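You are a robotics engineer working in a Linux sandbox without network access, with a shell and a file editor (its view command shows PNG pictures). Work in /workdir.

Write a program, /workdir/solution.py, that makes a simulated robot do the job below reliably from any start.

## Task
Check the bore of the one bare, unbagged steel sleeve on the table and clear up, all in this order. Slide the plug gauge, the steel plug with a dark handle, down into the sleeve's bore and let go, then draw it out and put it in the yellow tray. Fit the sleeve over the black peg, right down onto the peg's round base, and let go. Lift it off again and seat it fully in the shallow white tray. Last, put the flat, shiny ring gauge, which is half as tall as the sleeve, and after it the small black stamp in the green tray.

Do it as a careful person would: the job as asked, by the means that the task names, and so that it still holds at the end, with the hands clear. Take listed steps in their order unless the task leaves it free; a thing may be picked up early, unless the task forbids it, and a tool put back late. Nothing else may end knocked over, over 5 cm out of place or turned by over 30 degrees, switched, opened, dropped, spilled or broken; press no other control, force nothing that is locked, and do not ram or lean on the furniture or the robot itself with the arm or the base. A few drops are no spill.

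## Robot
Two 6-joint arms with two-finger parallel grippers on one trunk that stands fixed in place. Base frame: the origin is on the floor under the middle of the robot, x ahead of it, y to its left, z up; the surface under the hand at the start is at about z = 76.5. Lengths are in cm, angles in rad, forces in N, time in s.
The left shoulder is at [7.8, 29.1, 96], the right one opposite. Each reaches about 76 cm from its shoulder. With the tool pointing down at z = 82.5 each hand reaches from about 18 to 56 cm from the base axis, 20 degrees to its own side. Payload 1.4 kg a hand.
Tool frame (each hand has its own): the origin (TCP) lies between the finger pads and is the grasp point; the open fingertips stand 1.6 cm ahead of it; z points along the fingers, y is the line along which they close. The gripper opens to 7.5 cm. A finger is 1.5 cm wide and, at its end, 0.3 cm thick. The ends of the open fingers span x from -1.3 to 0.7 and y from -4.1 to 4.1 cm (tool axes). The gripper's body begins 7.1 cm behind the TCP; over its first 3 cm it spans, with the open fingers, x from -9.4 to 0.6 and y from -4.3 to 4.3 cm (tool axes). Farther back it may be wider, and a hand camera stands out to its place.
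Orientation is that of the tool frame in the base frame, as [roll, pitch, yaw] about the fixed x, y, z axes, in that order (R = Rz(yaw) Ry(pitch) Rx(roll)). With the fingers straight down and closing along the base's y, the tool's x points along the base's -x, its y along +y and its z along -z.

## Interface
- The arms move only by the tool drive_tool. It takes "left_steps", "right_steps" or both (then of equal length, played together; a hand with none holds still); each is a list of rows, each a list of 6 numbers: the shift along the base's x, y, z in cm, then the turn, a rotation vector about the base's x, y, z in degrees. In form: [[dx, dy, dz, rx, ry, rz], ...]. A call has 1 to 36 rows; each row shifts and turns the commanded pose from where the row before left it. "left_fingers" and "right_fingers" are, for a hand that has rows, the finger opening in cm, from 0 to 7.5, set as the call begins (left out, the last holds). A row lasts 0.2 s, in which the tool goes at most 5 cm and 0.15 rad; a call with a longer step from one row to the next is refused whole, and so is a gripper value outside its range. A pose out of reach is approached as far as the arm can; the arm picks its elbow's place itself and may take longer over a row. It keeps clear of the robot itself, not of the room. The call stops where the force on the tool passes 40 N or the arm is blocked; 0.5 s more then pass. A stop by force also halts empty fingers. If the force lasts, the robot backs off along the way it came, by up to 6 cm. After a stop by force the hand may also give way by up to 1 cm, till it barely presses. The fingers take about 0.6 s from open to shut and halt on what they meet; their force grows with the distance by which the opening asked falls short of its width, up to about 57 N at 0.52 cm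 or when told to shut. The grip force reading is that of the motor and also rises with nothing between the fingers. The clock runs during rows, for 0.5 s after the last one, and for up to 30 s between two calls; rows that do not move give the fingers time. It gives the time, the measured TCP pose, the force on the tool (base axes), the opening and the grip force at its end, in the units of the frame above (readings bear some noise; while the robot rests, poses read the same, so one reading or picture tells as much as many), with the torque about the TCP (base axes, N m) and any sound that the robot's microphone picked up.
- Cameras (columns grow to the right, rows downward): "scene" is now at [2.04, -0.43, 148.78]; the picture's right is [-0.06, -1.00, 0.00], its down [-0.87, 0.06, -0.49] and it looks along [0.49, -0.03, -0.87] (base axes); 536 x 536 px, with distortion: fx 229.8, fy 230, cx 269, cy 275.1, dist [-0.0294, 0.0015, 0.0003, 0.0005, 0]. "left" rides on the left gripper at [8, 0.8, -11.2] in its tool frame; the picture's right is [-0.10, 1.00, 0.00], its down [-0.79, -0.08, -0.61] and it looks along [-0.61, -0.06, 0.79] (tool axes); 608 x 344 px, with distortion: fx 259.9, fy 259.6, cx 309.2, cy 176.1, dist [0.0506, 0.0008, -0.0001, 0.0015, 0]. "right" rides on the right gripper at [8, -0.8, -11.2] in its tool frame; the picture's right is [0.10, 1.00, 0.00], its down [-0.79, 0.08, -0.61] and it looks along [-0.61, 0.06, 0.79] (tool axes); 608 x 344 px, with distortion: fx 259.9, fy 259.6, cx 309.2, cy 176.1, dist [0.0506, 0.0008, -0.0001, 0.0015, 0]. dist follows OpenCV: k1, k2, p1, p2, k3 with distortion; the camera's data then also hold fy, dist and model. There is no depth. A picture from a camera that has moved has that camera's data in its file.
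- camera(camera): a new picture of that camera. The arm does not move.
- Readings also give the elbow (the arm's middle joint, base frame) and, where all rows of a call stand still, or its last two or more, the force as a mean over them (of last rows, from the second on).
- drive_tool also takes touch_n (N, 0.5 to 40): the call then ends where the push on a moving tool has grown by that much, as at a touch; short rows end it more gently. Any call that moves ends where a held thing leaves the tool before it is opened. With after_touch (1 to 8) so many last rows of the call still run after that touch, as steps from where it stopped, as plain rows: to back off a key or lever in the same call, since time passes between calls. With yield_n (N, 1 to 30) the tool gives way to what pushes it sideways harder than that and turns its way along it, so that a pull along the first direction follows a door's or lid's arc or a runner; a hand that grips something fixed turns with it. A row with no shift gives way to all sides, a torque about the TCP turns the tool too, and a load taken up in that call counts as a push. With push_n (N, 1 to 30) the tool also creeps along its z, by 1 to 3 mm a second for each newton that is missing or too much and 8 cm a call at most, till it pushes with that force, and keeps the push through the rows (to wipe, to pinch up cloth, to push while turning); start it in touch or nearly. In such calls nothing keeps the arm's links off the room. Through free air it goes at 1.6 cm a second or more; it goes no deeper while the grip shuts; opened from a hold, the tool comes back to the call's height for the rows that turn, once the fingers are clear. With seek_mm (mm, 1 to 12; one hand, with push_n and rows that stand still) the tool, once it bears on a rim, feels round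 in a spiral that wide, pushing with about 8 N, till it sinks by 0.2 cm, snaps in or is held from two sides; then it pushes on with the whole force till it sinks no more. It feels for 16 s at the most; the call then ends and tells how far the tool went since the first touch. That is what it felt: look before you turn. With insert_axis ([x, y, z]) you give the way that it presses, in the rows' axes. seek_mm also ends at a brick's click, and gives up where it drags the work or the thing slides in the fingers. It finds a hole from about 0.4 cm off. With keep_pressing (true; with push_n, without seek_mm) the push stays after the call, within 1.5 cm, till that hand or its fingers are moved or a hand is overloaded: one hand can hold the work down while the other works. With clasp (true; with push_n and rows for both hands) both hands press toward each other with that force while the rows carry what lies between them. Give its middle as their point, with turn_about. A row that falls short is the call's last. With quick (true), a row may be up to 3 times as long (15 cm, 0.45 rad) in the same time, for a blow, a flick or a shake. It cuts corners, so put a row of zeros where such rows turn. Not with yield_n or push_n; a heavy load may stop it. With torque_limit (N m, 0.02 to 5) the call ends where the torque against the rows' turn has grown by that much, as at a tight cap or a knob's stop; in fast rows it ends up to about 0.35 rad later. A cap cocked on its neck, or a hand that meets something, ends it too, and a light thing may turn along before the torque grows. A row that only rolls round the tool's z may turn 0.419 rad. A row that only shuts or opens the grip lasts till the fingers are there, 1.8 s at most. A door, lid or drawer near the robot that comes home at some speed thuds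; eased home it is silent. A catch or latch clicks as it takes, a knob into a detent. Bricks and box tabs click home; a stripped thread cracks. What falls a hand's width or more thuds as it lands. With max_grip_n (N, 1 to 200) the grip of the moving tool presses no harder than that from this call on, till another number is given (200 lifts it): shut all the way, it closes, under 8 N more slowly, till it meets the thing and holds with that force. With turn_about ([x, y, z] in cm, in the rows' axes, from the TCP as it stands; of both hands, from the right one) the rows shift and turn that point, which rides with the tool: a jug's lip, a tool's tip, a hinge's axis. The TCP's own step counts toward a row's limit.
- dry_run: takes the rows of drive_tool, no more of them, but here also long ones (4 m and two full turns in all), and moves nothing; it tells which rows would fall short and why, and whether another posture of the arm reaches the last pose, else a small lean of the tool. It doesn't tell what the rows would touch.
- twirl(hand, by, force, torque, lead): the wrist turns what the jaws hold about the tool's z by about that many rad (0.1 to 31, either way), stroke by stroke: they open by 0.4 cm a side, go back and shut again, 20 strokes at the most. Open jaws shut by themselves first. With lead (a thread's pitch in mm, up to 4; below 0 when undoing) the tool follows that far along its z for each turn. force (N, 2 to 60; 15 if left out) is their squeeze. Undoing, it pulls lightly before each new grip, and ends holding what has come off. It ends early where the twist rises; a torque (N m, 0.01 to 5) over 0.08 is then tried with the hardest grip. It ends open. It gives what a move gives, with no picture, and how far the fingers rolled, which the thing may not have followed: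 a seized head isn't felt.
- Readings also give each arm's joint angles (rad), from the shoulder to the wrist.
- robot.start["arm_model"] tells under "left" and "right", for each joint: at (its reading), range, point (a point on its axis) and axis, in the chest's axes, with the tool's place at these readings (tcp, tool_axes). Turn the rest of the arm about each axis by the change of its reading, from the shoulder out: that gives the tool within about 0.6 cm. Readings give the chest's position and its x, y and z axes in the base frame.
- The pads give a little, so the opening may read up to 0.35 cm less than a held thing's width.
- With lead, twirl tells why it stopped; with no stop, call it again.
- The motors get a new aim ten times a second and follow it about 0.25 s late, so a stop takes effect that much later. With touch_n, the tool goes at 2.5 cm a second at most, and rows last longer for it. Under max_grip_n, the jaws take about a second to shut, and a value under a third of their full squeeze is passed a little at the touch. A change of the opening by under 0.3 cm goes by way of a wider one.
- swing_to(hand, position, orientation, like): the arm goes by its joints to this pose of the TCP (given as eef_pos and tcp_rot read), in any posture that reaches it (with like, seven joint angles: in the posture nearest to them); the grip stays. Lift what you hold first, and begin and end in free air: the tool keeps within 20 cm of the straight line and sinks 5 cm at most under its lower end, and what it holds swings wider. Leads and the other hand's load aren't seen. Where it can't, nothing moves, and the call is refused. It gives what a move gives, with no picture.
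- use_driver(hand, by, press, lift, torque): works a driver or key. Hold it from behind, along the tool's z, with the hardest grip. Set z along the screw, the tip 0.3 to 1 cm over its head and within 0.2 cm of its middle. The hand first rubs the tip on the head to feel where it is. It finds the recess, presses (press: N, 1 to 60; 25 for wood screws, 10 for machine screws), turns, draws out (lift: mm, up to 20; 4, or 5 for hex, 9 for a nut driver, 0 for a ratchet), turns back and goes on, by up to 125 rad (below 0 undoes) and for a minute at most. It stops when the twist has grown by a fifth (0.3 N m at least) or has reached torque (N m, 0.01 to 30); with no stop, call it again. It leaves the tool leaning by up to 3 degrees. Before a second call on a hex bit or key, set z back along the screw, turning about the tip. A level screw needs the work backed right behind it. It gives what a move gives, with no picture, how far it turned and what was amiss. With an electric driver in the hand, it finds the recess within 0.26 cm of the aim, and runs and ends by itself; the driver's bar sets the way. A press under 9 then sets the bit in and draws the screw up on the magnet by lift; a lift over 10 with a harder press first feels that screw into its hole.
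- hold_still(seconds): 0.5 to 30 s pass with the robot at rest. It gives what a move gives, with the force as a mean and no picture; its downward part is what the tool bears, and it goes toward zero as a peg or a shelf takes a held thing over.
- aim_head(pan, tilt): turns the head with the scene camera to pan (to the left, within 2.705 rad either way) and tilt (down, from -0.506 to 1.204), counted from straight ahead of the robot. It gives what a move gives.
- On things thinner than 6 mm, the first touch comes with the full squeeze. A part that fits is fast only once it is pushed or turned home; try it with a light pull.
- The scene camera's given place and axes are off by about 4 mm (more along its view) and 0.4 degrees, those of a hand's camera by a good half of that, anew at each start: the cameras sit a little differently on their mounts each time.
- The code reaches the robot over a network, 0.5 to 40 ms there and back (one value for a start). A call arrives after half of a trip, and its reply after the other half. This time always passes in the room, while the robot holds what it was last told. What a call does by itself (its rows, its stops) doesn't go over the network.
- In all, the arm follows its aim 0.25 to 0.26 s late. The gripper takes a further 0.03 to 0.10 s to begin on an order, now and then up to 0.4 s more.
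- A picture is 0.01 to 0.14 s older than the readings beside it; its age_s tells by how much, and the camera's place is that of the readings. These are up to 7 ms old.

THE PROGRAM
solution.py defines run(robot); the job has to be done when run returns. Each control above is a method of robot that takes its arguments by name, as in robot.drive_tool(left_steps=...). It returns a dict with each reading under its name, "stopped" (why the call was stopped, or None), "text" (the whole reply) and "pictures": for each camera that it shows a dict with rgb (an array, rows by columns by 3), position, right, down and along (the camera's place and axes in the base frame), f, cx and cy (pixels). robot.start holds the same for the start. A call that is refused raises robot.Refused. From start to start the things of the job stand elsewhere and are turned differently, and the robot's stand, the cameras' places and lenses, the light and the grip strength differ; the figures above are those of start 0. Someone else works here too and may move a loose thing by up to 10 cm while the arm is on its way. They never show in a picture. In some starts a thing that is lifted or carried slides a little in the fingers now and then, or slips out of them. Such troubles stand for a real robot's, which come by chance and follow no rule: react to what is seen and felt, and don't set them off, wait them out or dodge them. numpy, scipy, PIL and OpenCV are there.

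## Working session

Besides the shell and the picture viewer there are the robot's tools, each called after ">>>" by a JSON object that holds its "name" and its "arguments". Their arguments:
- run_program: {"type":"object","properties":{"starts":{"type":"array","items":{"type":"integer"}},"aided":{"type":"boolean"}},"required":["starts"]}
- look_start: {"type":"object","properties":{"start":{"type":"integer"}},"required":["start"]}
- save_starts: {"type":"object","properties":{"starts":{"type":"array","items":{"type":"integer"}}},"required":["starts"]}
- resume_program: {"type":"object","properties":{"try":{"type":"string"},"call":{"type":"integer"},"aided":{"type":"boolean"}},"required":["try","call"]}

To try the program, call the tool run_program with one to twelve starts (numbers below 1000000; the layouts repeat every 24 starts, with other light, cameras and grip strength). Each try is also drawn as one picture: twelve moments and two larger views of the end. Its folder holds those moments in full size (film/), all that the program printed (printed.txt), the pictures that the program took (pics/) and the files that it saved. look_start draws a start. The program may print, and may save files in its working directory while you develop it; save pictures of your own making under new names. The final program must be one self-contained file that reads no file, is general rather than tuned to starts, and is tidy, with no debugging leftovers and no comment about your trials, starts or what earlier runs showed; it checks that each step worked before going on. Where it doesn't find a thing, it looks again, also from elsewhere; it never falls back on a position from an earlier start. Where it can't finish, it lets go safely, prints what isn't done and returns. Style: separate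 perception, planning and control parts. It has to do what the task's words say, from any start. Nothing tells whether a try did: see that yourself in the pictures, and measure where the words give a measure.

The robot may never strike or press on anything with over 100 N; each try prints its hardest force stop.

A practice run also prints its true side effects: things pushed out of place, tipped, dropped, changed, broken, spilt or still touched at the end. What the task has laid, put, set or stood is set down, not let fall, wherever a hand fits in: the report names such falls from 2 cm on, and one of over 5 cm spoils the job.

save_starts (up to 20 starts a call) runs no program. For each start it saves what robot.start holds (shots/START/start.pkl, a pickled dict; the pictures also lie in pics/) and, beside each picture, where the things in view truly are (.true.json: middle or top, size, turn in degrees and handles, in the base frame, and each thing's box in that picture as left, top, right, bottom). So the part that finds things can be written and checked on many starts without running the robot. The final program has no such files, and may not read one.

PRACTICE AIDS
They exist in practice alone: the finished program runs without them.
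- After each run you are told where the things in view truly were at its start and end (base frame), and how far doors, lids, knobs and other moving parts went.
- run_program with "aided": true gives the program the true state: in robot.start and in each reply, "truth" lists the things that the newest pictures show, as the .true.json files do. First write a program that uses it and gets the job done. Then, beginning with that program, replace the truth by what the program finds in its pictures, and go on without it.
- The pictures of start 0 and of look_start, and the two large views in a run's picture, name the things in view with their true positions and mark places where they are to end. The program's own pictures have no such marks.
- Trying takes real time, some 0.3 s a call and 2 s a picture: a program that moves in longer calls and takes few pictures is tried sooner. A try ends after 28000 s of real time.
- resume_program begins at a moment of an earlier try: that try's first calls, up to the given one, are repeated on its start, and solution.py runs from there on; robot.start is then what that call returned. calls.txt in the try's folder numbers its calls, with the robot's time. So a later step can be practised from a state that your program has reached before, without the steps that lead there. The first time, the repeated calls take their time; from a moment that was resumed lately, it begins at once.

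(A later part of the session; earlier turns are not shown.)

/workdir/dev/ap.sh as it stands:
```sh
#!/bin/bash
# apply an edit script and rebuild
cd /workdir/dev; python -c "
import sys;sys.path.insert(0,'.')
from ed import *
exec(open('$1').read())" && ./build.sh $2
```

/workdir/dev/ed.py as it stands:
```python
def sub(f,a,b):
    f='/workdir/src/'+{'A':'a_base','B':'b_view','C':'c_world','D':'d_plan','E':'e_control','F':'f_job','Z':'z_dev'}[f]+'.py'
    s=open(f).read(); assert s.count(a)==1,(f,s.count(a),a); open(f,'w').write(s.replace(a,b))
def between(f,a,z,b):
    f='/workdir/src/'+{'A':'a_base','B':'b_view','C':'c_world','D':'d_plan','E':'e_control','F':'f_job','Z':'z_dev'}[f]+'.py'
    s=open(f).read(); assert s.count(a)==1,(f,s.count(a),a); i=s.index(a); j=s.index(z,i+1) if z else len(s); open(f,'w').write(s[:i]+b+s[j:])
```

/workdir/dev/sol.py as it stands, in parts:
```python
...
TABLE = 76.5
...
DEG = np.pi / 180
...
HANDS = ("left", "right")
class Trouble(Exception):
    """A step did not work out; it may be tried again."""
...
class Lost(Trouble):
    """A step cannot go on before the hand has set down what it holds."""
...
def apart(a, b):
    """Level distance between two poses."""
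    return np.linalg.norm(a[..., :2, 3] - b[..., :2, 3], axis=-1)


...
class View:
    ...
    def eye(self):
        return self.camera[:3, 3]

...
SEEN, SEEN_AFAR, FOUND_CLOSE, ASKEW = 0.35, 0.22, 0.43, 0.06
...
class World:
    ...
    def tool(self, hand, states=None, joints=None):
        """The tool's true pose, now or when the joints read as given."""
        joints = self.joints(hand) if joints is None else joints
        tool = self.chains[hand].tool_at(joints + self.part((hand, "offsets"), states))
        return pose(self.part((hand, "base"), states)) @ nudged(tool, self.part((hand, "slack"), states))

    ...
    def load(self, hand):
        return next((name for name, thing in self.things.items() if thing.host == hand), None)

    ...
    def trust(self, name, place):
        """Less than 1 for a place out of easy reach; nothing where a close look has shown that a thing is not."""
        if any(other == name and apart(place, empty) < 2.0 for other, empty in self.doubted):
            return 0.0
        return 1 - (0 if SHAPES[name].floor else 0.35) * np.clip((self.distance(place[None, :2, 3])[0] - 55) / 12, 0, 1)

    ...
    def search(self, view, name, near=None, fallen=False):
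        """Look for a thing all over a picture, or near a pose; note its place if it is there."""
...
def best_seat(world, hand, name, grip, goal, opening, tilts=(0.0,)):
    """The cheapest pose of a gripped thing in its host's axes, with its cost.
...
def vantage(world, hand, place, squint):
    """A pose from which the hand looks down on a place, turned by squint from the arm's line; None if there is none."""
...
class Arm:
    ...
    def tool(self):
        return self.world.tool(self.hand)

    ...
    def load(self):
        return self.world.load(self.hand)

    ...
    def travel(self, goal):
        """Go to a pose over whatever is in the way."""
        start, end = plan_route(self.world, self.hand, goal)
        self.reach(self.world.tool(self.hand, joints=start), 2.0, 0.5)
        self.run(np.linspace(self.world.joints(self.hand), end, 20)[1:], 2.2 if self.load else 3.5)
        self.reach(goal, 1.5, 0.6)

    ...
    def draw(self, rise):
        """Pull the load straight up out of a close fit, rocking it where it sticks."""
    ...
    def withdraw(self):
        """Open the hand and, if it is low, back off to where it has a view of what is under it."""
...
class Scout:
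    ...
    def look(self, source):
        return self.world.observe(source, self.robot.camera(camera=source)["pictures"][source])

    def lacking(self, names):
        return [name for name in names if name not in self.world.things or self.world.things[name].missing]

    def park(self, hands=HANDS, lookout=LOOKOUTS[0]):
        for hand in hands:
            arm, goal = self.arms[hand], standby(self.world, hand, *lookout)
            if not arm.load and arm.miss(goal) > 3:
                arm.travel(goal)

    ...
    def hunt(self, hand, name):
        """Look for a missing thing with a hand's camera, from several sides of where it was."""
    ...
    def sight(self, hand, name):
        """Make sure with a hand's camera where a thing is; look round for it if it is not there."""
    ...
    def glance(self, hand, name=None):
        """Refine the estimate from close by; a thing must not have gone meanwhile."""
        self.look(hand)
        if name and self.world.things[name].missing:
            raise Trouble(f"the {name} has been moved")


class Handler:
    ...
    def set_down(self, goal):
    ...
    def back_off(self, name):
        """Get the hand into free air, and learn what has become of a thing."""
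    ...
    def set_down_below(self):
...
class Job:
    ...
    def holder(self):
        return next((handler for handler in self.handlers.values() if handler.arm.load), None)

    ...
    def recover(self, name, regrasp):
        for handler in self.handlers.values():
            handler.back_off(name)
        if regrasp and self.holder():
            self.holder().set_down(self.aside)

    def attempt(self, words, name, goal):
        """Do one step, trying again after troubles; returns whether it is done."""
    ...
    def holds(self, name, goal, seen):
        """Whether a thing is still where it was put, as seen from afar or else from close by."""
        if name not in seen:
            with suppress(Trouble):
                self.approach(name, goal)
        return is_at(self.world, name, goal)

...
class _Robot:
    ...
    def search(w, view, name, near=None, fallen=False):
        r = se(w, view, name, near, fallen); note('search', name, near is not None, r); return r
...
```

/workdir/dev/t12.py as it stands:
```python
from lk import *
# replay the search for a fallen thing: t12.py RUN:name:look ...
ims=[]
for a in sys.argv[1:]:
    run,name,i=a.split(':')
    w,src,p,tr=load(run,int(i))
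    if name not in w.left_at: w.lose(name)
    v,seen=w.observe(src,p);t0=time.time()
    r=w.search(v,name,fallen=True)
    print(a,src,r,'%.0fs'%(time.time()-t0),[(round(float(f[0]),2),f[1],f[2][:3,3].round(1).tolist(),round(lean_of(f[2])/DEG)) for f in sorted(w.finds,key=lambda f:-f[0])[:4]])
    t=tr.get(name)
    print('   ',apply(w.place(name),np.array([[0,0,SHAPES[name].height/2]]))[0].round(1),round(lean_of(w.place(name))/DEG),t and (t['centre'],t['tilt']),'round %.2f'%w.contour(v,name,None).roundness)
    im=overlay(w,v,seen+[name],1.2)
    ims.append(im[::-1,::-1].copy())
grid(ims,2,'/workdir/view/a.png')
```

```bash
cd /workdir/dev; grep -n "left_at\|fallen" ../src/*.py | cut -c1-150; OMP_NUM_THREADS=1 python t12.py 017_start66:ring:49 017_start67:sleeve:39 015_start20:plug:19 016_start48:plug:9 016_start49:plug:9 016_start50:plug:9 016_start51:plug:9 016_start50:plug:26 2>&1 | cut -c1-260
```

```text
../src/c_world.py:89:        self.things, self.left_at, self.doubted = {}, {}, []
../src/c_world.py:173:        self.left_at[name] = place
../src/c_world.py:176:        """Note that a thing has fallen, and suppose it right below."""
../src/c_world.py:456:        spots = self.free_spots(view, name, 1.0, self.left_at[name], crowded=True)
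../src/c_world.py:460:        if host in self.marks(self.things) and apart(self.place(host), self.left_at[name]) < NEAR:
../src/c_world.py:473:        """By about how far a fallen thing would sink into the table or into others, or hang in the air."""
../src/c_world.py:496:    def search(self, view, name, near=None, fallen=False):
../src/c_world.py:501:        guesses = self.guesses(view, name, near) + ([before] + self.guesses_askew(view, name) if fallen else [])
../src/f_job.py:62:            goal = vantage(world, hand, world.left_at.get(name, world.place(name)), squint)
../src/f_job.py:65:                world.search(self.look(hand)[0], name, fallen=name in world.left_at)
../src/z_dev.py:48:    def search(w, view, name, near=None, fallen=False):
../src/z_dev.py:49:        r = se(w, view, name, near, fallen); note('search', name, near is not None, r); return r
017_start66:ring:49 left True 2s [(0.45, None, [34.9, 28.9, 76.5], 0), (0.45, None, [34.9, 28.9, 76.5], 0), (0.23, None, [44.1, 27.7, 78.7], 37), (0.2, None, [46.5, 28.6, 76.5], 0)]
    [34.9 28.9 77.4] 0 None round 0.49
017_start67:sleeve:39 right True 2s [(0.62, 'peg', [51.2, -7.5, 77.7], 0), (0.6, 'peg', [51.1, -7.7, 78.2], 2), (0.59, 'peg', [50.8, -8.0, 78.3], 3), (0.49, None, [52.1, -7.2, 77.0], 7)]
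    [51.2 -7.6 79.4] 0 None round 0.49
015_start20:plug:19 right True 4s [(0.49, None, [35.8, 0.5, 79.3], 68), (0.48, None, [35.8, 0.6, 79.2], 68), (0.43, None, [37.0, 2.4, 79.4], 87), (0.42, None, [35.1, 0.0, 83.0], 119)]
    [38.6  4.7 81.4] 68 ([38.1, 4.1, 81.5], 68) round 0.47
016_start48:plug:9 right False 4s [(0.26, 'yellow tray', [45.4, -20.0, 80.7], 106), (0.25, 'yellow tray', [47.6, -19.5, 78.1], 32), (0.23, 'yellow tray', [48.3, -18.3, 77.0], 21), (0.22, 'yellow tray', [48.3, -18.3, 76.9], 20)]
    [ 41.  -22.6  81.9] 0 ([30.9, -27.8, 78.3], 98) round 0.32
016_start49:plug:9 right True 4s [(0.53, None, [33.4, -11.9, 78.6], 97), (0.35, None, [29.1, -2.5, 79.1], 36), (0.33, None, [29.6, -2.3, 78.7], 37), (0.3, None, [29.2, -2.7, 79.5], 37)]
    [36.4 -7.6 78. ] 99 ([36.4, -8.1, 78.3], 98) round 0.43
016_start50:plug:9 right True 4s [(0.46, None, [42.5, -21.4, 76.5], 0), (0.46, None, [42.5, -21.4, 76.5], 0), (0.27, None, [39.7, -11.3, 79.3], 27), (0.25, None, [43.1, -22.5, 80.5], 86)]
    [ 42.5 -21.4  81.9] 0 ([42.4, -21.6, 82.0], 0) round 0.32
016_start51:plug:9 right True 4s [(0.5, None, [33.4, -10.3, 76.5], 0), (0.5, None, [33.4, -10.3, 76.5], 0), (0.3, None, [33.5, -2.6, 80.9], 37), (0.28, None, [31.4, -4.8, 78.8], 30)]
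    [ 33.4 -10.3  81.9] 0 ([33.6, -10.8, 82.0], 0) round 0.32
016_start50:plug:26 right False 4s [(0.33, None, [39.0, -10.6, 78.6], 67), (0.3, None, [38.7, -10.9, 79.4], 68), (0.16, 'sleeve', [39.9, -11.7, 78.7], 3), (0.14, None, [40.0, -9.6, 78.5], 31)]
    [38.5 -9.5 81.9] 0 ([43.6, -11.1, 81.5], 68) round 0.24
```

View /workdir/view/a.png

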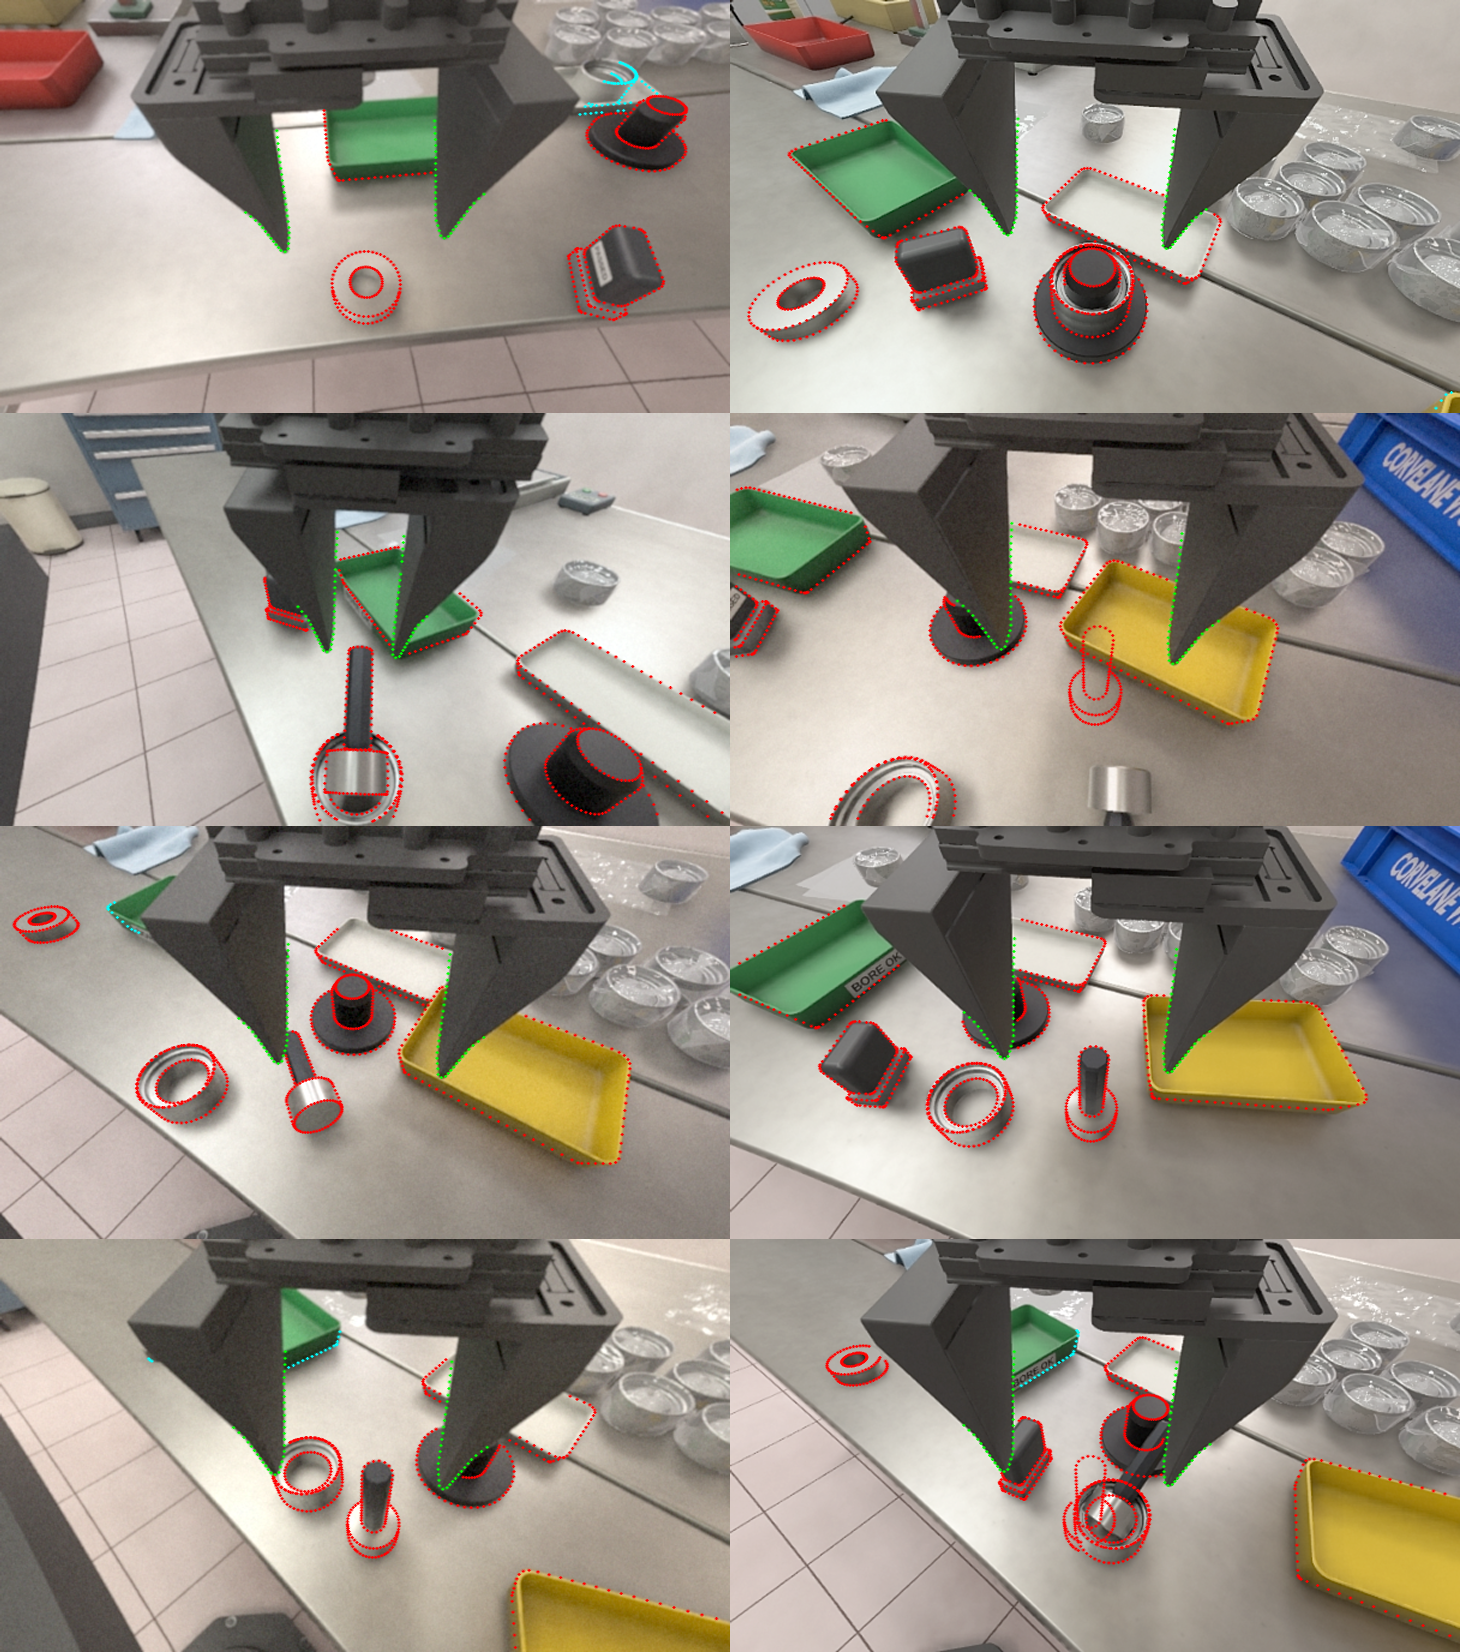

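```bash
cd /workdir/dev; cat > /tmp/e12.py <<'EOF'
sub('C','def search(self, view, name, near=None, fallen=False):','def search(self, view, name, near=None, fallen=False, least=FOUND_CLOSE):')
sub('C','else FOUND_CLOSE):','else least):')
sub('C','''        score *= self.trust(name, place) if view.eye[2] > TABLE + 35 else 1
''','''        score *= self.trust(name, place) if view.eye[2] > TABLE + 35 or score < FOUND_CLOSE else 1
''')
sub('C','''            if self.things[name].host is None:
                self.doubted.append''','''            if self.things[name].host is None or self.things[name].askew:
                self.doubted.append''')
sub('Z','''    def search(w, view, name, near=None, fallen=False):
        r = se(w, view, name, near, fallen);''','''    def search(w, view, name, near=None, **k):
        r = se(w, view, name, near, **k);''')
sub('D','''                    cost = costs.min() + best_seat(world, hand, name, held, goal, pick.opening)[0]
''','''                    cost = costs.min() + min(best_seat(world, hand, name, held, goal, pick.opening)[0], REGRASP)
''')
sub('D','''        raise Trouble(f"no hand can take the {name} to the {goal.host or 'table'}")''','''        raise Lost(f"no hand can take the {name}")''')
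sub('D','CRUISE = 4.5\n','CRUISE = 4.5\nREGRASP = 30.0\n')
sub('D','''    """The hand and grasp that serve best both where a thing stands or lies and where it is to go."""''','''    """The hand and grasp that serve best both where a thing stands or lies and, if possible, where it is to go."""''')
sub('A','"""A step cannot go on before the hand has set down what it holds."""','"""A step has to begin afresh, with an empty hand and a new look."""')
between('F','    def hunt(self, hand, name):','    def sight(','''    def hunt(self, name):
        """Look for a missing thing from several sides of where it was, with less and less demand on the picture."""
        world, place = self.world, self.world.left_at.get(name, self.world.place(name))
        hand, other = sorted(HANDS, key=lambda hand: apart(world.tool(hand), place))
        for squint, least in zip(SQUINTS, np.linspace(FOUND_CLOSE, 0.3, len(SQUINTS))):
            goal = vantage(world, hand, place, squint)
            if self.lacking([name]) and goal is not None:
                self.park([other])
                self.arms[hand].travel(goal)
                world.search(self.look(hand)[0], name, fallen=name in world.left_at, least=least)

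''')
sub('F','LIGHT_GRIP = 5\n','SQUINTS = np.array([0, 85, -85, 45, -45]) * DEG\nLIGHT_GRIP = 5\n')
between('F','    def back_off(self, name):','    def set_down_below(','''    def back_off(self):
        """Get the hand into free air."""
        arm, world = self.arm, self.world
        if arm.load:
            if world.place(arm.load)[2, 3] < TABLE + 6:
                arm.draw(TABLE + 6.5 - world.place(arm.load)[2, 3])
            self.scout.glance(self.hand)
        else:
            arm.withdraw()

''')
between('F','    def recover(self, name, regrasp):','    def attempt(','''    def recover(self, name, afresh):
        """Get the hands clear and learn what has become of a thing; to begin afresh, set it down or look again."""
        for handler in self.handlers.values():
            handler.back_off()
        if self.holder():
            if afresh:
                self.holder().set_down(self.aside)
        elif name in self.world.things:
            self.world.things[name].missing |= afresh
            self.scout.hunt(name)

''')
sub('F','self.recover(name, regrasp=isinstance','self.recover(name, afresh=isinstance')
sub('F','self.recover(handler.arm.load, regrasp=True)','self.recover(handler.arm.load, afresh=True)')
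EOF
./ap.sh /tmp/e12.py; cat sol.py drop.py > ../solution.py; python -m pyflakes sol.py 2>/dev/null | head; sed -n '/def withdraw/,/def fingers/p' ../src/e_control.py
```

```text
    def withdraw(self):
        """Open the hand and, if it is low, back off to where it has a view of what is under it."""
        if self.opening < OPEN - 0.3:
            self.fingers(self.release_width if self.opening > 1.0 else OPEN)
        if self.tool[2, 3] < TABLE + 11:
            look, above = approach_of(self.tool)
            self.reach(self.nearest(above), 0.8, 0.5)
            self.reach(self.nearest(look), 1.5, 1.0)

    def fingers(self, opening, force=200):
```

>>> {"name": "run_program", "arguments": {"starts": [48,49,50,51,52,53], "aided": true}}

```text
start 48: the program ran to its end; ended at 427 s after 249 calls; force stops 0; side effects: pre-inked inspection stamp was let fall 4 cm into its place; picture: runs/018_start48/film.png
truly, at the start (base frame, cm): plug gauge middle [36.2, -22.4, 82.0], turned 127.0 degrees; sleeve's bore top [28.7, -12.0, 76.5], turned 18.0 degrees; yellow sample tray top [50.2, -27.7, 76.7], turned 79.0 degrees; bare steel sleeve middle [28.7, -12.0, 78.2], turned 18.0 degrees; base of the gauge peg top [46.0, -8.0, 77.6], turned 90.0 degrees; white to-measure tray top [57.0, -6.5, 76.8], turned 90.0 degrees; 30 mm ring gauge middle [35.5, 33.3, 77.4], turned 36.0 degrees; pre-inked inspection stamp middle [37.9, 13.8, 79.9], turned 27.0 degrees; lid middle [45.0, -72.0, 101.3], turned 90.0 degrees; green water bottle middle [45.0, -72.0, 89.1], turned 90.0 degrees; black bore gauge peg middle [46.0, -8.0, 79.4], turned 90.0 degrees; green bore-ok tray middle [49.0, 22.0, 78.2], turned 90.0 degrees; yellow sample tray middle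 [50.2, -27.7, 78.2], turned 79.0 degrees; white to-measure tray middle [57.0, -6.5, 77.5], turned 90.0 degrees; bagged steel sleeve middle [64.0, -42.5, 78.3], turned 53.0 degrees
truly, at the end (base frame, cm): plug gauge middle [49.6, -30.7, 82.4], turned 108.0 degrees; sleeve's bore top [58.3, -4.4, 80.4], turned 66.0 degrees; yellow sample tray top [50.2, -27.7, 76.7], turned 79.0 degrees; bare steel sleeve middle [58.3, -4.4, 78.6], turned 66.0 degrees; base of the gauge peg top [46.0, -8.0, 77.6], turned 90.0 degrees; white to-measure tray top [58.0, -6.6, 76.8], turned 88.0 degrees; 30 mm ring gauge middle [49.5, 25.3, 77.8], turned 20.0 degrees; green bore-ok tray top [49.0, 22.1, 76.7], turned 90.0 degrees; pre-inked inspection stamp middle [49.2, 17.6, 79.7], turned 2.0 degrees; lid middle [45.0, -72.0, 101.3], turned 90.0 degrees; green water bottle middle [45.0, -72.0, 89.1], turned 90.0 degrees
Trying to seat the sleeve in the white tray: the sleeve has slipped out of the fingers.
Trying to put the ring gauge in the green tray: the ring has slipped out of the fingers.
Trying to put the stamp in the green tray: the stamp has slipped out of the fingers.

start 49: the program ran to its end; ended at 399 s after 243 calls; force stops 0; side effects: none; picture: runs/018_start49/film.png
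truly, at the start (base frame, cm): plug gauge middle [36.7, -19.1, 82.0], turned -178.0 degrees; sleeve's bore top [29.6, 1.0, 76.5], turned 20.0 degrees; yellow sample tray top [48.0, -25.0, 76.7], turned 90.0 degrees; bare steel sleeve middle [29.6, 1.0, 78.2], turned 20.0 degrees; base of the gauge peg top [46.0, -8.0, 77.6], turned 90.0 degrees; white to-measure tray top [57.0, -6.5, 76.8], turned 90.0 degrees; 30 mm ring gauge middle [37.0, 39.0, 77.4], turned 86.0 degrees; pre-inked inspection stamp middle [48.6, 8.1, 79.9], turned 154.0 degrees; yellow sample tray middle [48.0, -25.0, 78.2], turned 90.0 degrees; black bore gauge peg middle [46.0, -8.0, 79.4], turned 90.0 degrees; bagged steel sleeve middle [65.3, -34.5, 78.3], turned 34.0 degrees; bagged steel sleeve middle [66.3, -26.5, 78.3], turned 112.0 degrees; bagged steel sleeve middle [64.0, -42.5, 78.3], turned 53.0 degrees; bagged steel sleeve middle [66.3, -18.9, 78.3], turned -172.0 degrees; white to-measure tray middle [57.0, -6.5, 77.5], turned 90.0 degrees; bagged steel sleeve middle [72.5, -30.5, 78.3], turned -129.0 degrees
truly, at the end (base frame, cm): plug gauge middle [48.0, -29.4, 82.4], turned 178.0 degrees; sleeve's bore top [57.6, -9.0, 76.9], turned -63.0 degrees; yellow sample tray top [48.0, -25.0, 76.7], turned 90.0 degrees; bare steel sleeve middle [57.6, -9.0, 78.6], turned -63.0 degrees; base of the gauge peg top [46.1, -7.9, 77.6], turned 90.0 degrees; white to-measure tray top [57.0, -6.5, 76.8], turned 90.0 degrees; 30 mm ring gauge middle [48.3, 25.4, 77.8], turned 155.0 degrees; green bore-ok tray top [48.3, 22.3, 76.7], turned -89.0 degrees; pre-inked inspection stamp middle [48.3, 17.8, 80.3], turned -178.0 degrees; green water bottle middle [45.0, -72.0, 89.1], turned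 90.0 degrees
Trying to slide the plug gauge into the sleeve: the plug has slipped out of the fingers.
Trying to fit the sleeve over the peg: the sleeve has slipped out of the fingers.
Trying to put the ring gauge in the green tray: the ring has slipped out of the fingers.

start 50: the program ran to its end; ended at 422 s after 257 calls; force stops 0; side effects: none; picture: runs/018_start50/film.png
truly, at the start (base frame, cm): plug gauge middle [40.7, -27.9, 82.0], turned 168.0 degrees; sleeve's bore top [39.4, -11.0, 76.5], turned -171.0 degrees; bare steel sleeve middle [39.4, -11.0, 78.2], turned -171.0 degrees; base of the gauge peg top [51.0, -8.0, 77.6], turned 90.0 degrees; white to-measure tray top [62.0, -6.5, 76.8], turned 90.0 degrees; 30 mm ring gauge middle [37.5, 29.3, 77.4], turned 88.0 degrees; green bore-ok tray top [51.1, 15.1, 76.7], turned -5.0 degrees; pre-inked inspection stamp middle [39.2, -0.7, 79.9], turned -166.0 degrees; black bore gauge peg middle [51.0, -8.0, 79.4], turned 90.0 degrees; green bore-ok tray middle [51.1, 15.1, 78.2], turned -5.0 degrees; yellow sample tray middle [53.7, -33.7, 78.2], turned 106.0 degrees; white to-measure tray middle [62.0, -6.5, 77.5], turned 90.0 degrees
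truly, at the end (base frame, cm): plug gauge middle [53.7, -33.7, 82.4], turned 163.0 degrees; sleeve's bore top [63.4, -9.4, 80.4], turned 78.0 degrees; yellow sample tray top [53.7, -33.7, 76.7], turned 106.0 degrees; bare steel sleeve middle [63.4, -9.4, 78.6], turned 78.0 degrees; base of the gauge peg top [51.0, -8.0, 77.6], turned 90.0 degrees; white to-measure tray top [63.7, -6.5, 76.8], turned 83.0 degrees; 30 mm ring gauge middle [48.1, 15.7, 77.8], turned 13.0 degrees; green bore-ok tray top [51.1, 15.5, 76.7], turned -8.0 degrees; pre-inked inspection stamp middle [51.6, 3.8, 77.9], turned 152.0 degrees; lid middle [50.0, -72.0, 101.3], turned 90.0 degrees; green water bottle middle [50.0, -72.0, 89.1], turned 90.0 degrees
Trying to slide the plug gauge into the sleeve: the plug has slipped out of the fingers.
Trying to seat the sleeve in the white tray: the sleeve has slipped out of the fingers.
Trying to seat the sleeve in the white tray: the sleeve has been moved.
Trying to put the stamp in the green tray: the stamp has slipped out of the fingers.
Trying to put the stamp in the green tray: a pose was out of reach.
Trying to put the stamp in the green tray: the hand has met something.
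Trying to put the stamp in the green tray: the hand has met something.
Trying to put the stamp in the green tray: the hand has met something.
Trying to put the stamp in the green tray: the hand has met something.
Trying to put the stamp in the green tray: the hand has met something.
Trying to put the stamp in the green tray: the hand has met something.
Not done: put the stamp in the green tray.

start 51: the program ran to its end; ended at 670 s after 357 calls; force stops 1, the hardest at 40 N; side effects: stamp was dropped, not set down; pre-inked inspection stamp was let fall 7 cm into its place; picture: runs/018_start51/film.png
truly, at the start (base frame, cm): plug gauge middle [34.4, -16.4, 82.0], turned 69.0 degrees; sleeve's bore top [33.4, -2.2, 76.5], turned -176.0 degrees; yellow sample tray top [37.4, -32.6, 76.7], turned -61.0 degrees; bare steel sleeve middle [33.4, -2.2, 78.2], turned -176.0 degrees; base of the gauge peg top [46.0, -13.0, 77.6], turned 90.0 degrees; white to-measure tray top [57.0, -11.5, 76.8], turned 90.0 degrees; 30 mm ring gauge middle [34.6, 29.6, 77.4], turned -113.0 degrees; green bore-ok tray top [48.6, 22.0, 76.7], turned 82.0 degrees; pre-inked inspection stamp middle [35.2, 17.7, 79.9], turned 123.0 degrees; yellow sample tray middle [37.4, -32.6, 78.2], turned -61.0 degrees; black bore gauge peg middle [46.0, -13.0, 79.4], turned 90.0 degrees; white to-measure tray middle [57.0, -11.5, 77.5], turned 90.0 degrees; bagged steel sleeve middle [66.3, -31.5, 78.3], turned 112.0 degrees; bagged steel sleeve middle [65.3, -39.5, 78.3], turned 34.0 degrees; bagged steel sleeve middle [66.3, -23.9, 78.3], turned -172.0 degrees; bagged steel sleeve middle [64.0, -47.5, 78.3], turned 53.0 degrees
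truly, at the end (base frame, cm): plug gauge middle [39.1, -35.0, 82.4], turned 73.0 degrees; sleeve's bore top [57.6, -12.7, 80.4], turned 22.0 degrees; yellow sample tray top [37.4, -32.6, 76.7], turned -61.0 degrees; bare steel sleeve middle [57.6, -12.7, 78.6], turned 22.0 degrees; base of the gauge peg top [46.0, -13.0, 77.6], turned 89.0 degrees; white to-measure tray top [57.0, -11.5, 76.8], turned 90.0 degrees; 30 mm ring gauge middle [49.5, 25.1, 77.8], turned -121.0 degrees; green bore-ok tray top [48.6, 22.0, 76.7], turned 81.0 degrees; pre-inked inspection stamp middle [25.8, 23.5, 77.8], turned 59.0 degrees; yellow sample tray middle [37.4, -32.6, 78.2], turned -61.0 degrees; lid middle [45.0, -77.0, 101.3], turned 90.0 degrees; green water bottle middle [45.0, -77.0, 89.1], turned 90.0 degrees
Trying to put the plug gauge in the yellow tray: the plug has slipped out of the fingers.
Trying to put the plug gauge in the yellow tray: the plug is not where it was.
Trying to put the plug gauge in the yellow tray: the plug has slipped out of the fingers.
Trying to fit the sleeve over the peg: the sleeve has slipped out of the fingers.
Trying to fit the sleeve over the peg: the sleeve has been moved.
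Trying to fit the sleeve over the peg: stopped in row 3 (right hand): the force on the tool passed its limit at 40 N (the readings are from after the stop); the commanded pose is now the measured one.
Trying to seat the sleeve in the white tray: the sleeve has slipped out of the fingers.
Trying to seat the sleeve in the white tray: the sleeve has been moved.
Trying to put the stamp in the green tray: the stamp has slipped out of the fingers.
Trying to put the stamp in the green tray: no hand can take the stamp.
Trying to put the stamp in the green tray: no hand can take the stamp.
Trying to put the stamp in the green tray: no hand can take the stamp.
Trying to put the stamp in the green tray: no hand can take the stamp.
Trying to put the stamp in the green tray: no hand can take the stamp.
Trying to put the stamp in the green tray: no hand can take the stamp.
Trying to put the stamp in the green tray: no hand can take the stamp.
Not done: put the stamp in the green tray.

start 52: the program ran to its end; ended at 75 s after 41 calls; force stops 0; side effects: plug gauge on the floor; plug gauge was dropped, not set down; plug gauge was let fall 77 cm into its place; picture: runs/018_start52/film.png
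truly, at the start (base frame, cm): plug gauge middle [40.0, -6.2, 82.0], turned 43.0 degrees; sleeve's bore top [36.0, 3.1, 76.5], turned 40.0 degrees; yellow sample tray top [49.5, -30.6, 76.7], turned 135.0 degrees; bare steel sleeve middle [36.0, 3.1, 78.2], turned 40.0 degrees; base of the gauge peg top [51.0, -3.0, 77.6], turned 90.0 degrees; white to-measure tray top [62.0, -1.5, 76.8], turned 90.0 degrees; 30 mm ring gauge middle [38.4, 29.3, 77.4], turned -91.0 degrees; pre-inked inspection stamp middle [43.3, 16.9, 79.9], turned -143.0 degrees; yellow sample tray middle [49.5, -30.6, 78.2], turned 135.0 degrees; black bore gauge peg middle [51.0, -3.0, 79.4], turned 90.0 degrees; bagged steel sleeve middle [69.0, -37.5, 78.3], turned 53.0 degrees; bagged steel sleeve middle [70.3, -29.5, 78.3], turned 34.0 degrees; bagged steel sleeve middle [71.3, -21.5, 78.3], turned 112.0 degrees; bagged steel sleeve middle [71.3, -13.9, 78.3], turned -172.0 degrees; green bore-ok tray middle [54.0, 27.0, 78.2], turned 90.0 degrees; white to-measure tray middle [62.0, -1.5, 77.5], turned 90.0 degrees
truly, at the end (base frame, cm): plug gauge middle [25.0, 6.9, 4.3], turned -94.0 degrees; sleeve's bore top [35.9, 3.1, 76.5], turned 40.0 degrees; yellow sample tray top [49.5, -30.6, 76.7], turned 135.0 degrees; bare steel sleeve middle [35.9, 3.1, 78.2], turned 40.0 degrees; base of the gauge peg top [51.0, -3.0, 77.6], turned 90.0 degrees; white to-measure tray top [62.0, -1.5, 76.8], turned 90.0 degrees; 30 mm ring gauge middle [38.4, 29.3, 77.4], turned -91.0 degrees; green bore-ok tray top [54.0, 27.0, 76.7], turned 90.0 degrees; pre-inked inspection stamp middle [43.3, 16.9, 79.9], turned -143.0 degrees; lid middle [50.0, -67.0, 101.3], turned 90.0 degrees; green water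 bottle middle [50.0, -67.0, 89.1], turned 90.0 degrees
Trying to slide the plug gauge into the sleeve: the plug has slipped out of the fingers.
Trying to slide the plug gauge into the sleeve: the hand has met something.
Trying to slide the plug gauge into the sleeve: the hand has met something.
Trying to slide the plug gauge into the sleeve: the hand has met something.
Trying to slide the plug gauge into the sleeve: the hand has met something.
Trying to slide the plug gauge into the sleeve: the hand has met something.
Trying to slide the plug gauge into the sleeve: the hand has met something.
Trying to slide the plug gauge into the sleeve: the hand has met something.
Not done: slide the plug gauge into the sleeve.
Not done: put the plug gauge in the yellow tray.
Not done: fit the sleeve over the peg.
Not done: seat the sleeve in the white tray.
Not done: put the ring gauge in the green tray.
Not done: put the stamp in the green tray.

start 53: the program ran to its end; ended at 665 s after 325 calls; force stops 0; side effects: stamp was dropped, not set down; pre-inked inspection stamp was let fall 6 cm into its place; picture: runs/018_start53/film.png
truly, at the start (base frame, cm): plug gauge middle [29.5, -13.5, 82.0], turned -172.0 degrees; sleeve's bore top [29.0, -4.0, 76.5], turned 151.0 degrees; yellow sample tray top [38.4, -26.6, 76.7], turned -3.0 degrees; bare steel sleeve middle [29.0, -4.0, 78.2], turned 151.0 degrees; base of the gauge peg top [46.0, -8.0, 77.6], turned 90.0 degrees; white to-measure tray top [57.0, -6.5, 76.8], turned 90.0 degrees; 30 mm ring gauge middle [31.5, 32.5, 77.4], turned -101.0 degrees; pre-inked inspection stamp middle [30.3, 14.3, 79.9], turned -103.0 degrees; yellow sample tray middle [38.4, -26.6, 78.2], turned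 -3.0 degrees; black bore gauge peg middle [46.0, -8.0, 79.4], turned 90.0 degrees; bagged steel sleeve middle [65.3, -34.5, 78.3], turned 34.0 degrees; bagged steel sleeve middle [66.3, -26.5, 78.3], turned 112.0 degrees; bagged steel sleeve middle [64.0, -42.5, 78.3], turned 53.0 degrees; bagged steel sleeve middle [66.3, -18.9, 78.3], turned -172.0 degrees; white to-measure tray middle [57.0, -6.5, 77.5], turned 90.0 degrees; bagged steel sleeve middle [72.5, -30.5, 78.3], turned -129.0 degrees
truly, at the end (base frame, cm): plug gauge middle [33.9, -26.4, 82.4], turned -176.0 degrees; sleeve's bore top [57.2, -9.2, 76.9], turned 129.0 degrees; yellow sample tray top [38.4, -26.6, 76.7], turned -3.0 degrees; bare steel sleeve middle [57.2, -9.2, 78.6], turned 129.0 degrees; base of the gauge peg top [46.0, -8.0, 77.6], turned 90.0 degrees; white to-measure tray top [57.0, -6.5, 76.8], turned 90.0 degrees; 30 mm ring gauge middle [47.9, 26.9, 77.8], turned -131.0 degrees; green bore-ok tray top [49.6, 30.2, 76.7], turned 70.0 degrees; pre-inked inspection stamp middle [28.6, 15.8, 77.9], turned -18.0 degrees; green water bottle middle [45.0, -72.0, 89.1], turned 90.0 degrees; yellow sample tray middle [38.4, -26.6, 78.2], turned -3.0 degrees
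Trying to slide the plug gauge into the sleeve: the plug has slipped out of the fingers.
Trying to fit the sleeve over the peg: the sleeve has slipped out of the fingers.
Trying to put the ring gauge in the green tray: the ring has slipped out of the fingers.
Trying to put the stamp in the green tray: the stamp has slipped out of the fingers.
Trying to put the stamp in the green tray: the stamp is not where it was.
Trying to put the stamp in the green tray: a pose is out of reach.
Trying to put the stamp in the green tray: the stamp is not where it was.
Trying to put the stamp in the green tray: the stamp is not where it was.
Trying to put the stamp in the green tray: a pose is out of reach.
Trying to put the stamp in the green tray: the fingers did not close on the stamp.
Trying to put the stamp in the green tray: the stamp has been moved.
Not done: put the stamp in the green tray.
```

```bash
cd /workdir; cat > /tmp/t.py <<'EOF'
import pickle,numpy as np
for r,a,b in [('014_start20',13,24),('015_start20',42,48),('017_start66',143,146),('017_start67',107,110),('017_start71',139,142),('012_start18',129,134),('015_start35',140,145),('015_start33',190,196)]:
    print(r)
    for c,n,k,o in pickle.load(open('runs/'+r+'/moves.pkl','rb')):
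        if a<=c<=b:
            h='left' if 'left_steps' in k else 'right';R=np.array(k[h+'_steps'])
            print('  ',c,'rows',len(R),'sum',R.sum(0)[:3].round(1),'t %.1f'%o['clock'],'z %.1f'%o[h+'_eef_pos'][2],'open',o[h+'_opening'],'gf',o[h+'_gripper_force'],(o['stopped'] or '')[:20])
EOF
python /tmp/t.py
```

```text
014_start20
   14 rows 2 sum [0. 0. 0.] t 34.5 z 82.7 open 2.14 gf 55.4 
   15 rows 4 sum [0.7 0.  2.8] t 35.9 z 83.8 open 2.14 gf 56.0 
   16 rows 10 sum [-0.2  0.1  4.6] t 38.4 z 88.9 open 2.11 gf 55.7 
   18 rows 4 sum [-0.2 -0.2  4.5] t 40.7 z 92.8 open 2.11 gf 55.8 
   19 rows 16 sum [-3.3 28.3  0.5] t 44.4 z 93.8 open 2.11 gf 56.1 
   21 rows 2 sum [-0.1 -0.2  1.9] t 46.7 z 94.7 open 2.11 gf 55.9 
   22 rows 17 sum [-0.4  0.6 -0.7] t 50.7 z 95.0 open 2.11 gf 55.9 
   24 rows 7 sum [ 0.3 -0.2 -1.5] t 54.0 z 92.9 open 2.11 gf 56.3 
015_start20
   42 rows 2 sum [0. 0. 0.] t 82.6 z 82.6 open 2.14 gf 55.7 
   43 rows 7 sum [0.8 0.8 3.8] t 84.5 z 84.6 open 2.14 gf 56.4 
   44 rows 3 sum [-0.  -0.1  1.2] t 85.6 z 85.2 open 2.14 gf 56.4 
   45 rows 8 sum [-0.2 -0.1  3.3] t 87.8 z 88.3 open 2.14 gf 55.8 
   47 rows 4 sum [-0.2 -0.3  4.8] t 90.3 z 94.5 open 0.0 gf 43.0 
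   48 rows 2 sum [0. 0. 0.] t 91.4 z 94.8 open 2.99 gf 0.0 
017_start66
   143 rows 2 sum [0. 0. 0.] t 234.2 z 78.3 open 6.13 gf 54.8 
   144 rows 4 sum [1.  0.  2.2] t 235.5 z 79.5 open 6.13 gf 54.9 
   145 rows 10 sum [-0.1 -0.   4.6] t 238.9 z 84.5 open 0.0 gf 38.2 stopped in row 10 (l
   146 rows 2 sum [0. 0. 0.] t 240.3 z 84.5 open 7.45 gf 0.0 
017_start67
   107 rows 2 sum [0. 0. 0.] t 180.7 z 79.6 open 6.75 gf 57.6 
   108 rows 8 sum [2.  0.9 5.2] t 182.8 z 81.2 open 6.75 gf 58.0 
   109 rows 8 sum [-0.1 -0.   1.6] t 185.3 z 85.2 open 0.0 gf 44.7 stopped in row 8 (ri
   110 rows 2 sum [0. 0. 0.] t 186.6 z 85.2 open 7.48 gf 0.1 
017_start71
   139 rows 2 sum [0. 0. 0.] t 235.7 z 78.1 open 6.14 gf 57.6 
   140 rows 7 sum [1.2 0.1 2.4] t 237.7 z 79.2 open 6.14 gf 58.1 
   141 rows 10 sum [0.  0.  4.7] t 240.1 z 84.1 open 0.0 gf 40.4 stopped in row 10 (l
   142 rows 2 sum [0. 0. 0.] t 241.4 z 84.0 open 7.46 gf 0.0 
012_start18
   129 rows 8 sum [-0.5 -0.1 -3.5] t 217.0 z 78.3 open 7.49 gf 0.1 
   131 rows 2 sum [0. 0. 0.] t 218.9 z 78.3 open 6.14 gf 55.3 
   132 rows 4 sum [1.1 0.1 2.2] t 220.2 z 79.3 open 6.14 gf 54.9 
   133 rows 10 sum [-0.   0.   4.7] t 222.6 z 84.1 open 0.0 gf 42.4 stopped in row 9 (le
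   134 rows 2 sum [0. 0. 0.] t 223.7 z 84.1 open 3.01 gf 0.0 
015_start35
   141 rows 12 sum [ 13.8 -12.4   0.3] t 241.0 z 84.5 open 6.12 gf 55.8 
   143 rows 7 sum [-0.2 -0.3 -2.6] t 244.4 z 82.4 open 6.12 gf 55.5 
   145 rows 7 sum [ 0.6 -0.1 -1.8] t 247.0 z 80.0 open 6.12 gf 54.8 
015_start33
   190 rows 7 sum [ 0.3 -0.3  1.8] t 326.8 z 82.2 open 2.42 gf 60.3 
   191 rows 10 sum [-0.1  0.   4.6] t 329.3 z 86.9 open 2.42 gf 60.1 
   193 rows 14 sum [15.3 16.1 -0.9] t 333.8 z 87.3 open 2.42 gf 60.1 
   195 rows 7 sum [-0.4  0.4 -1.7] t 337.1 z 85.5 open 2.42 gf 60.1 
```

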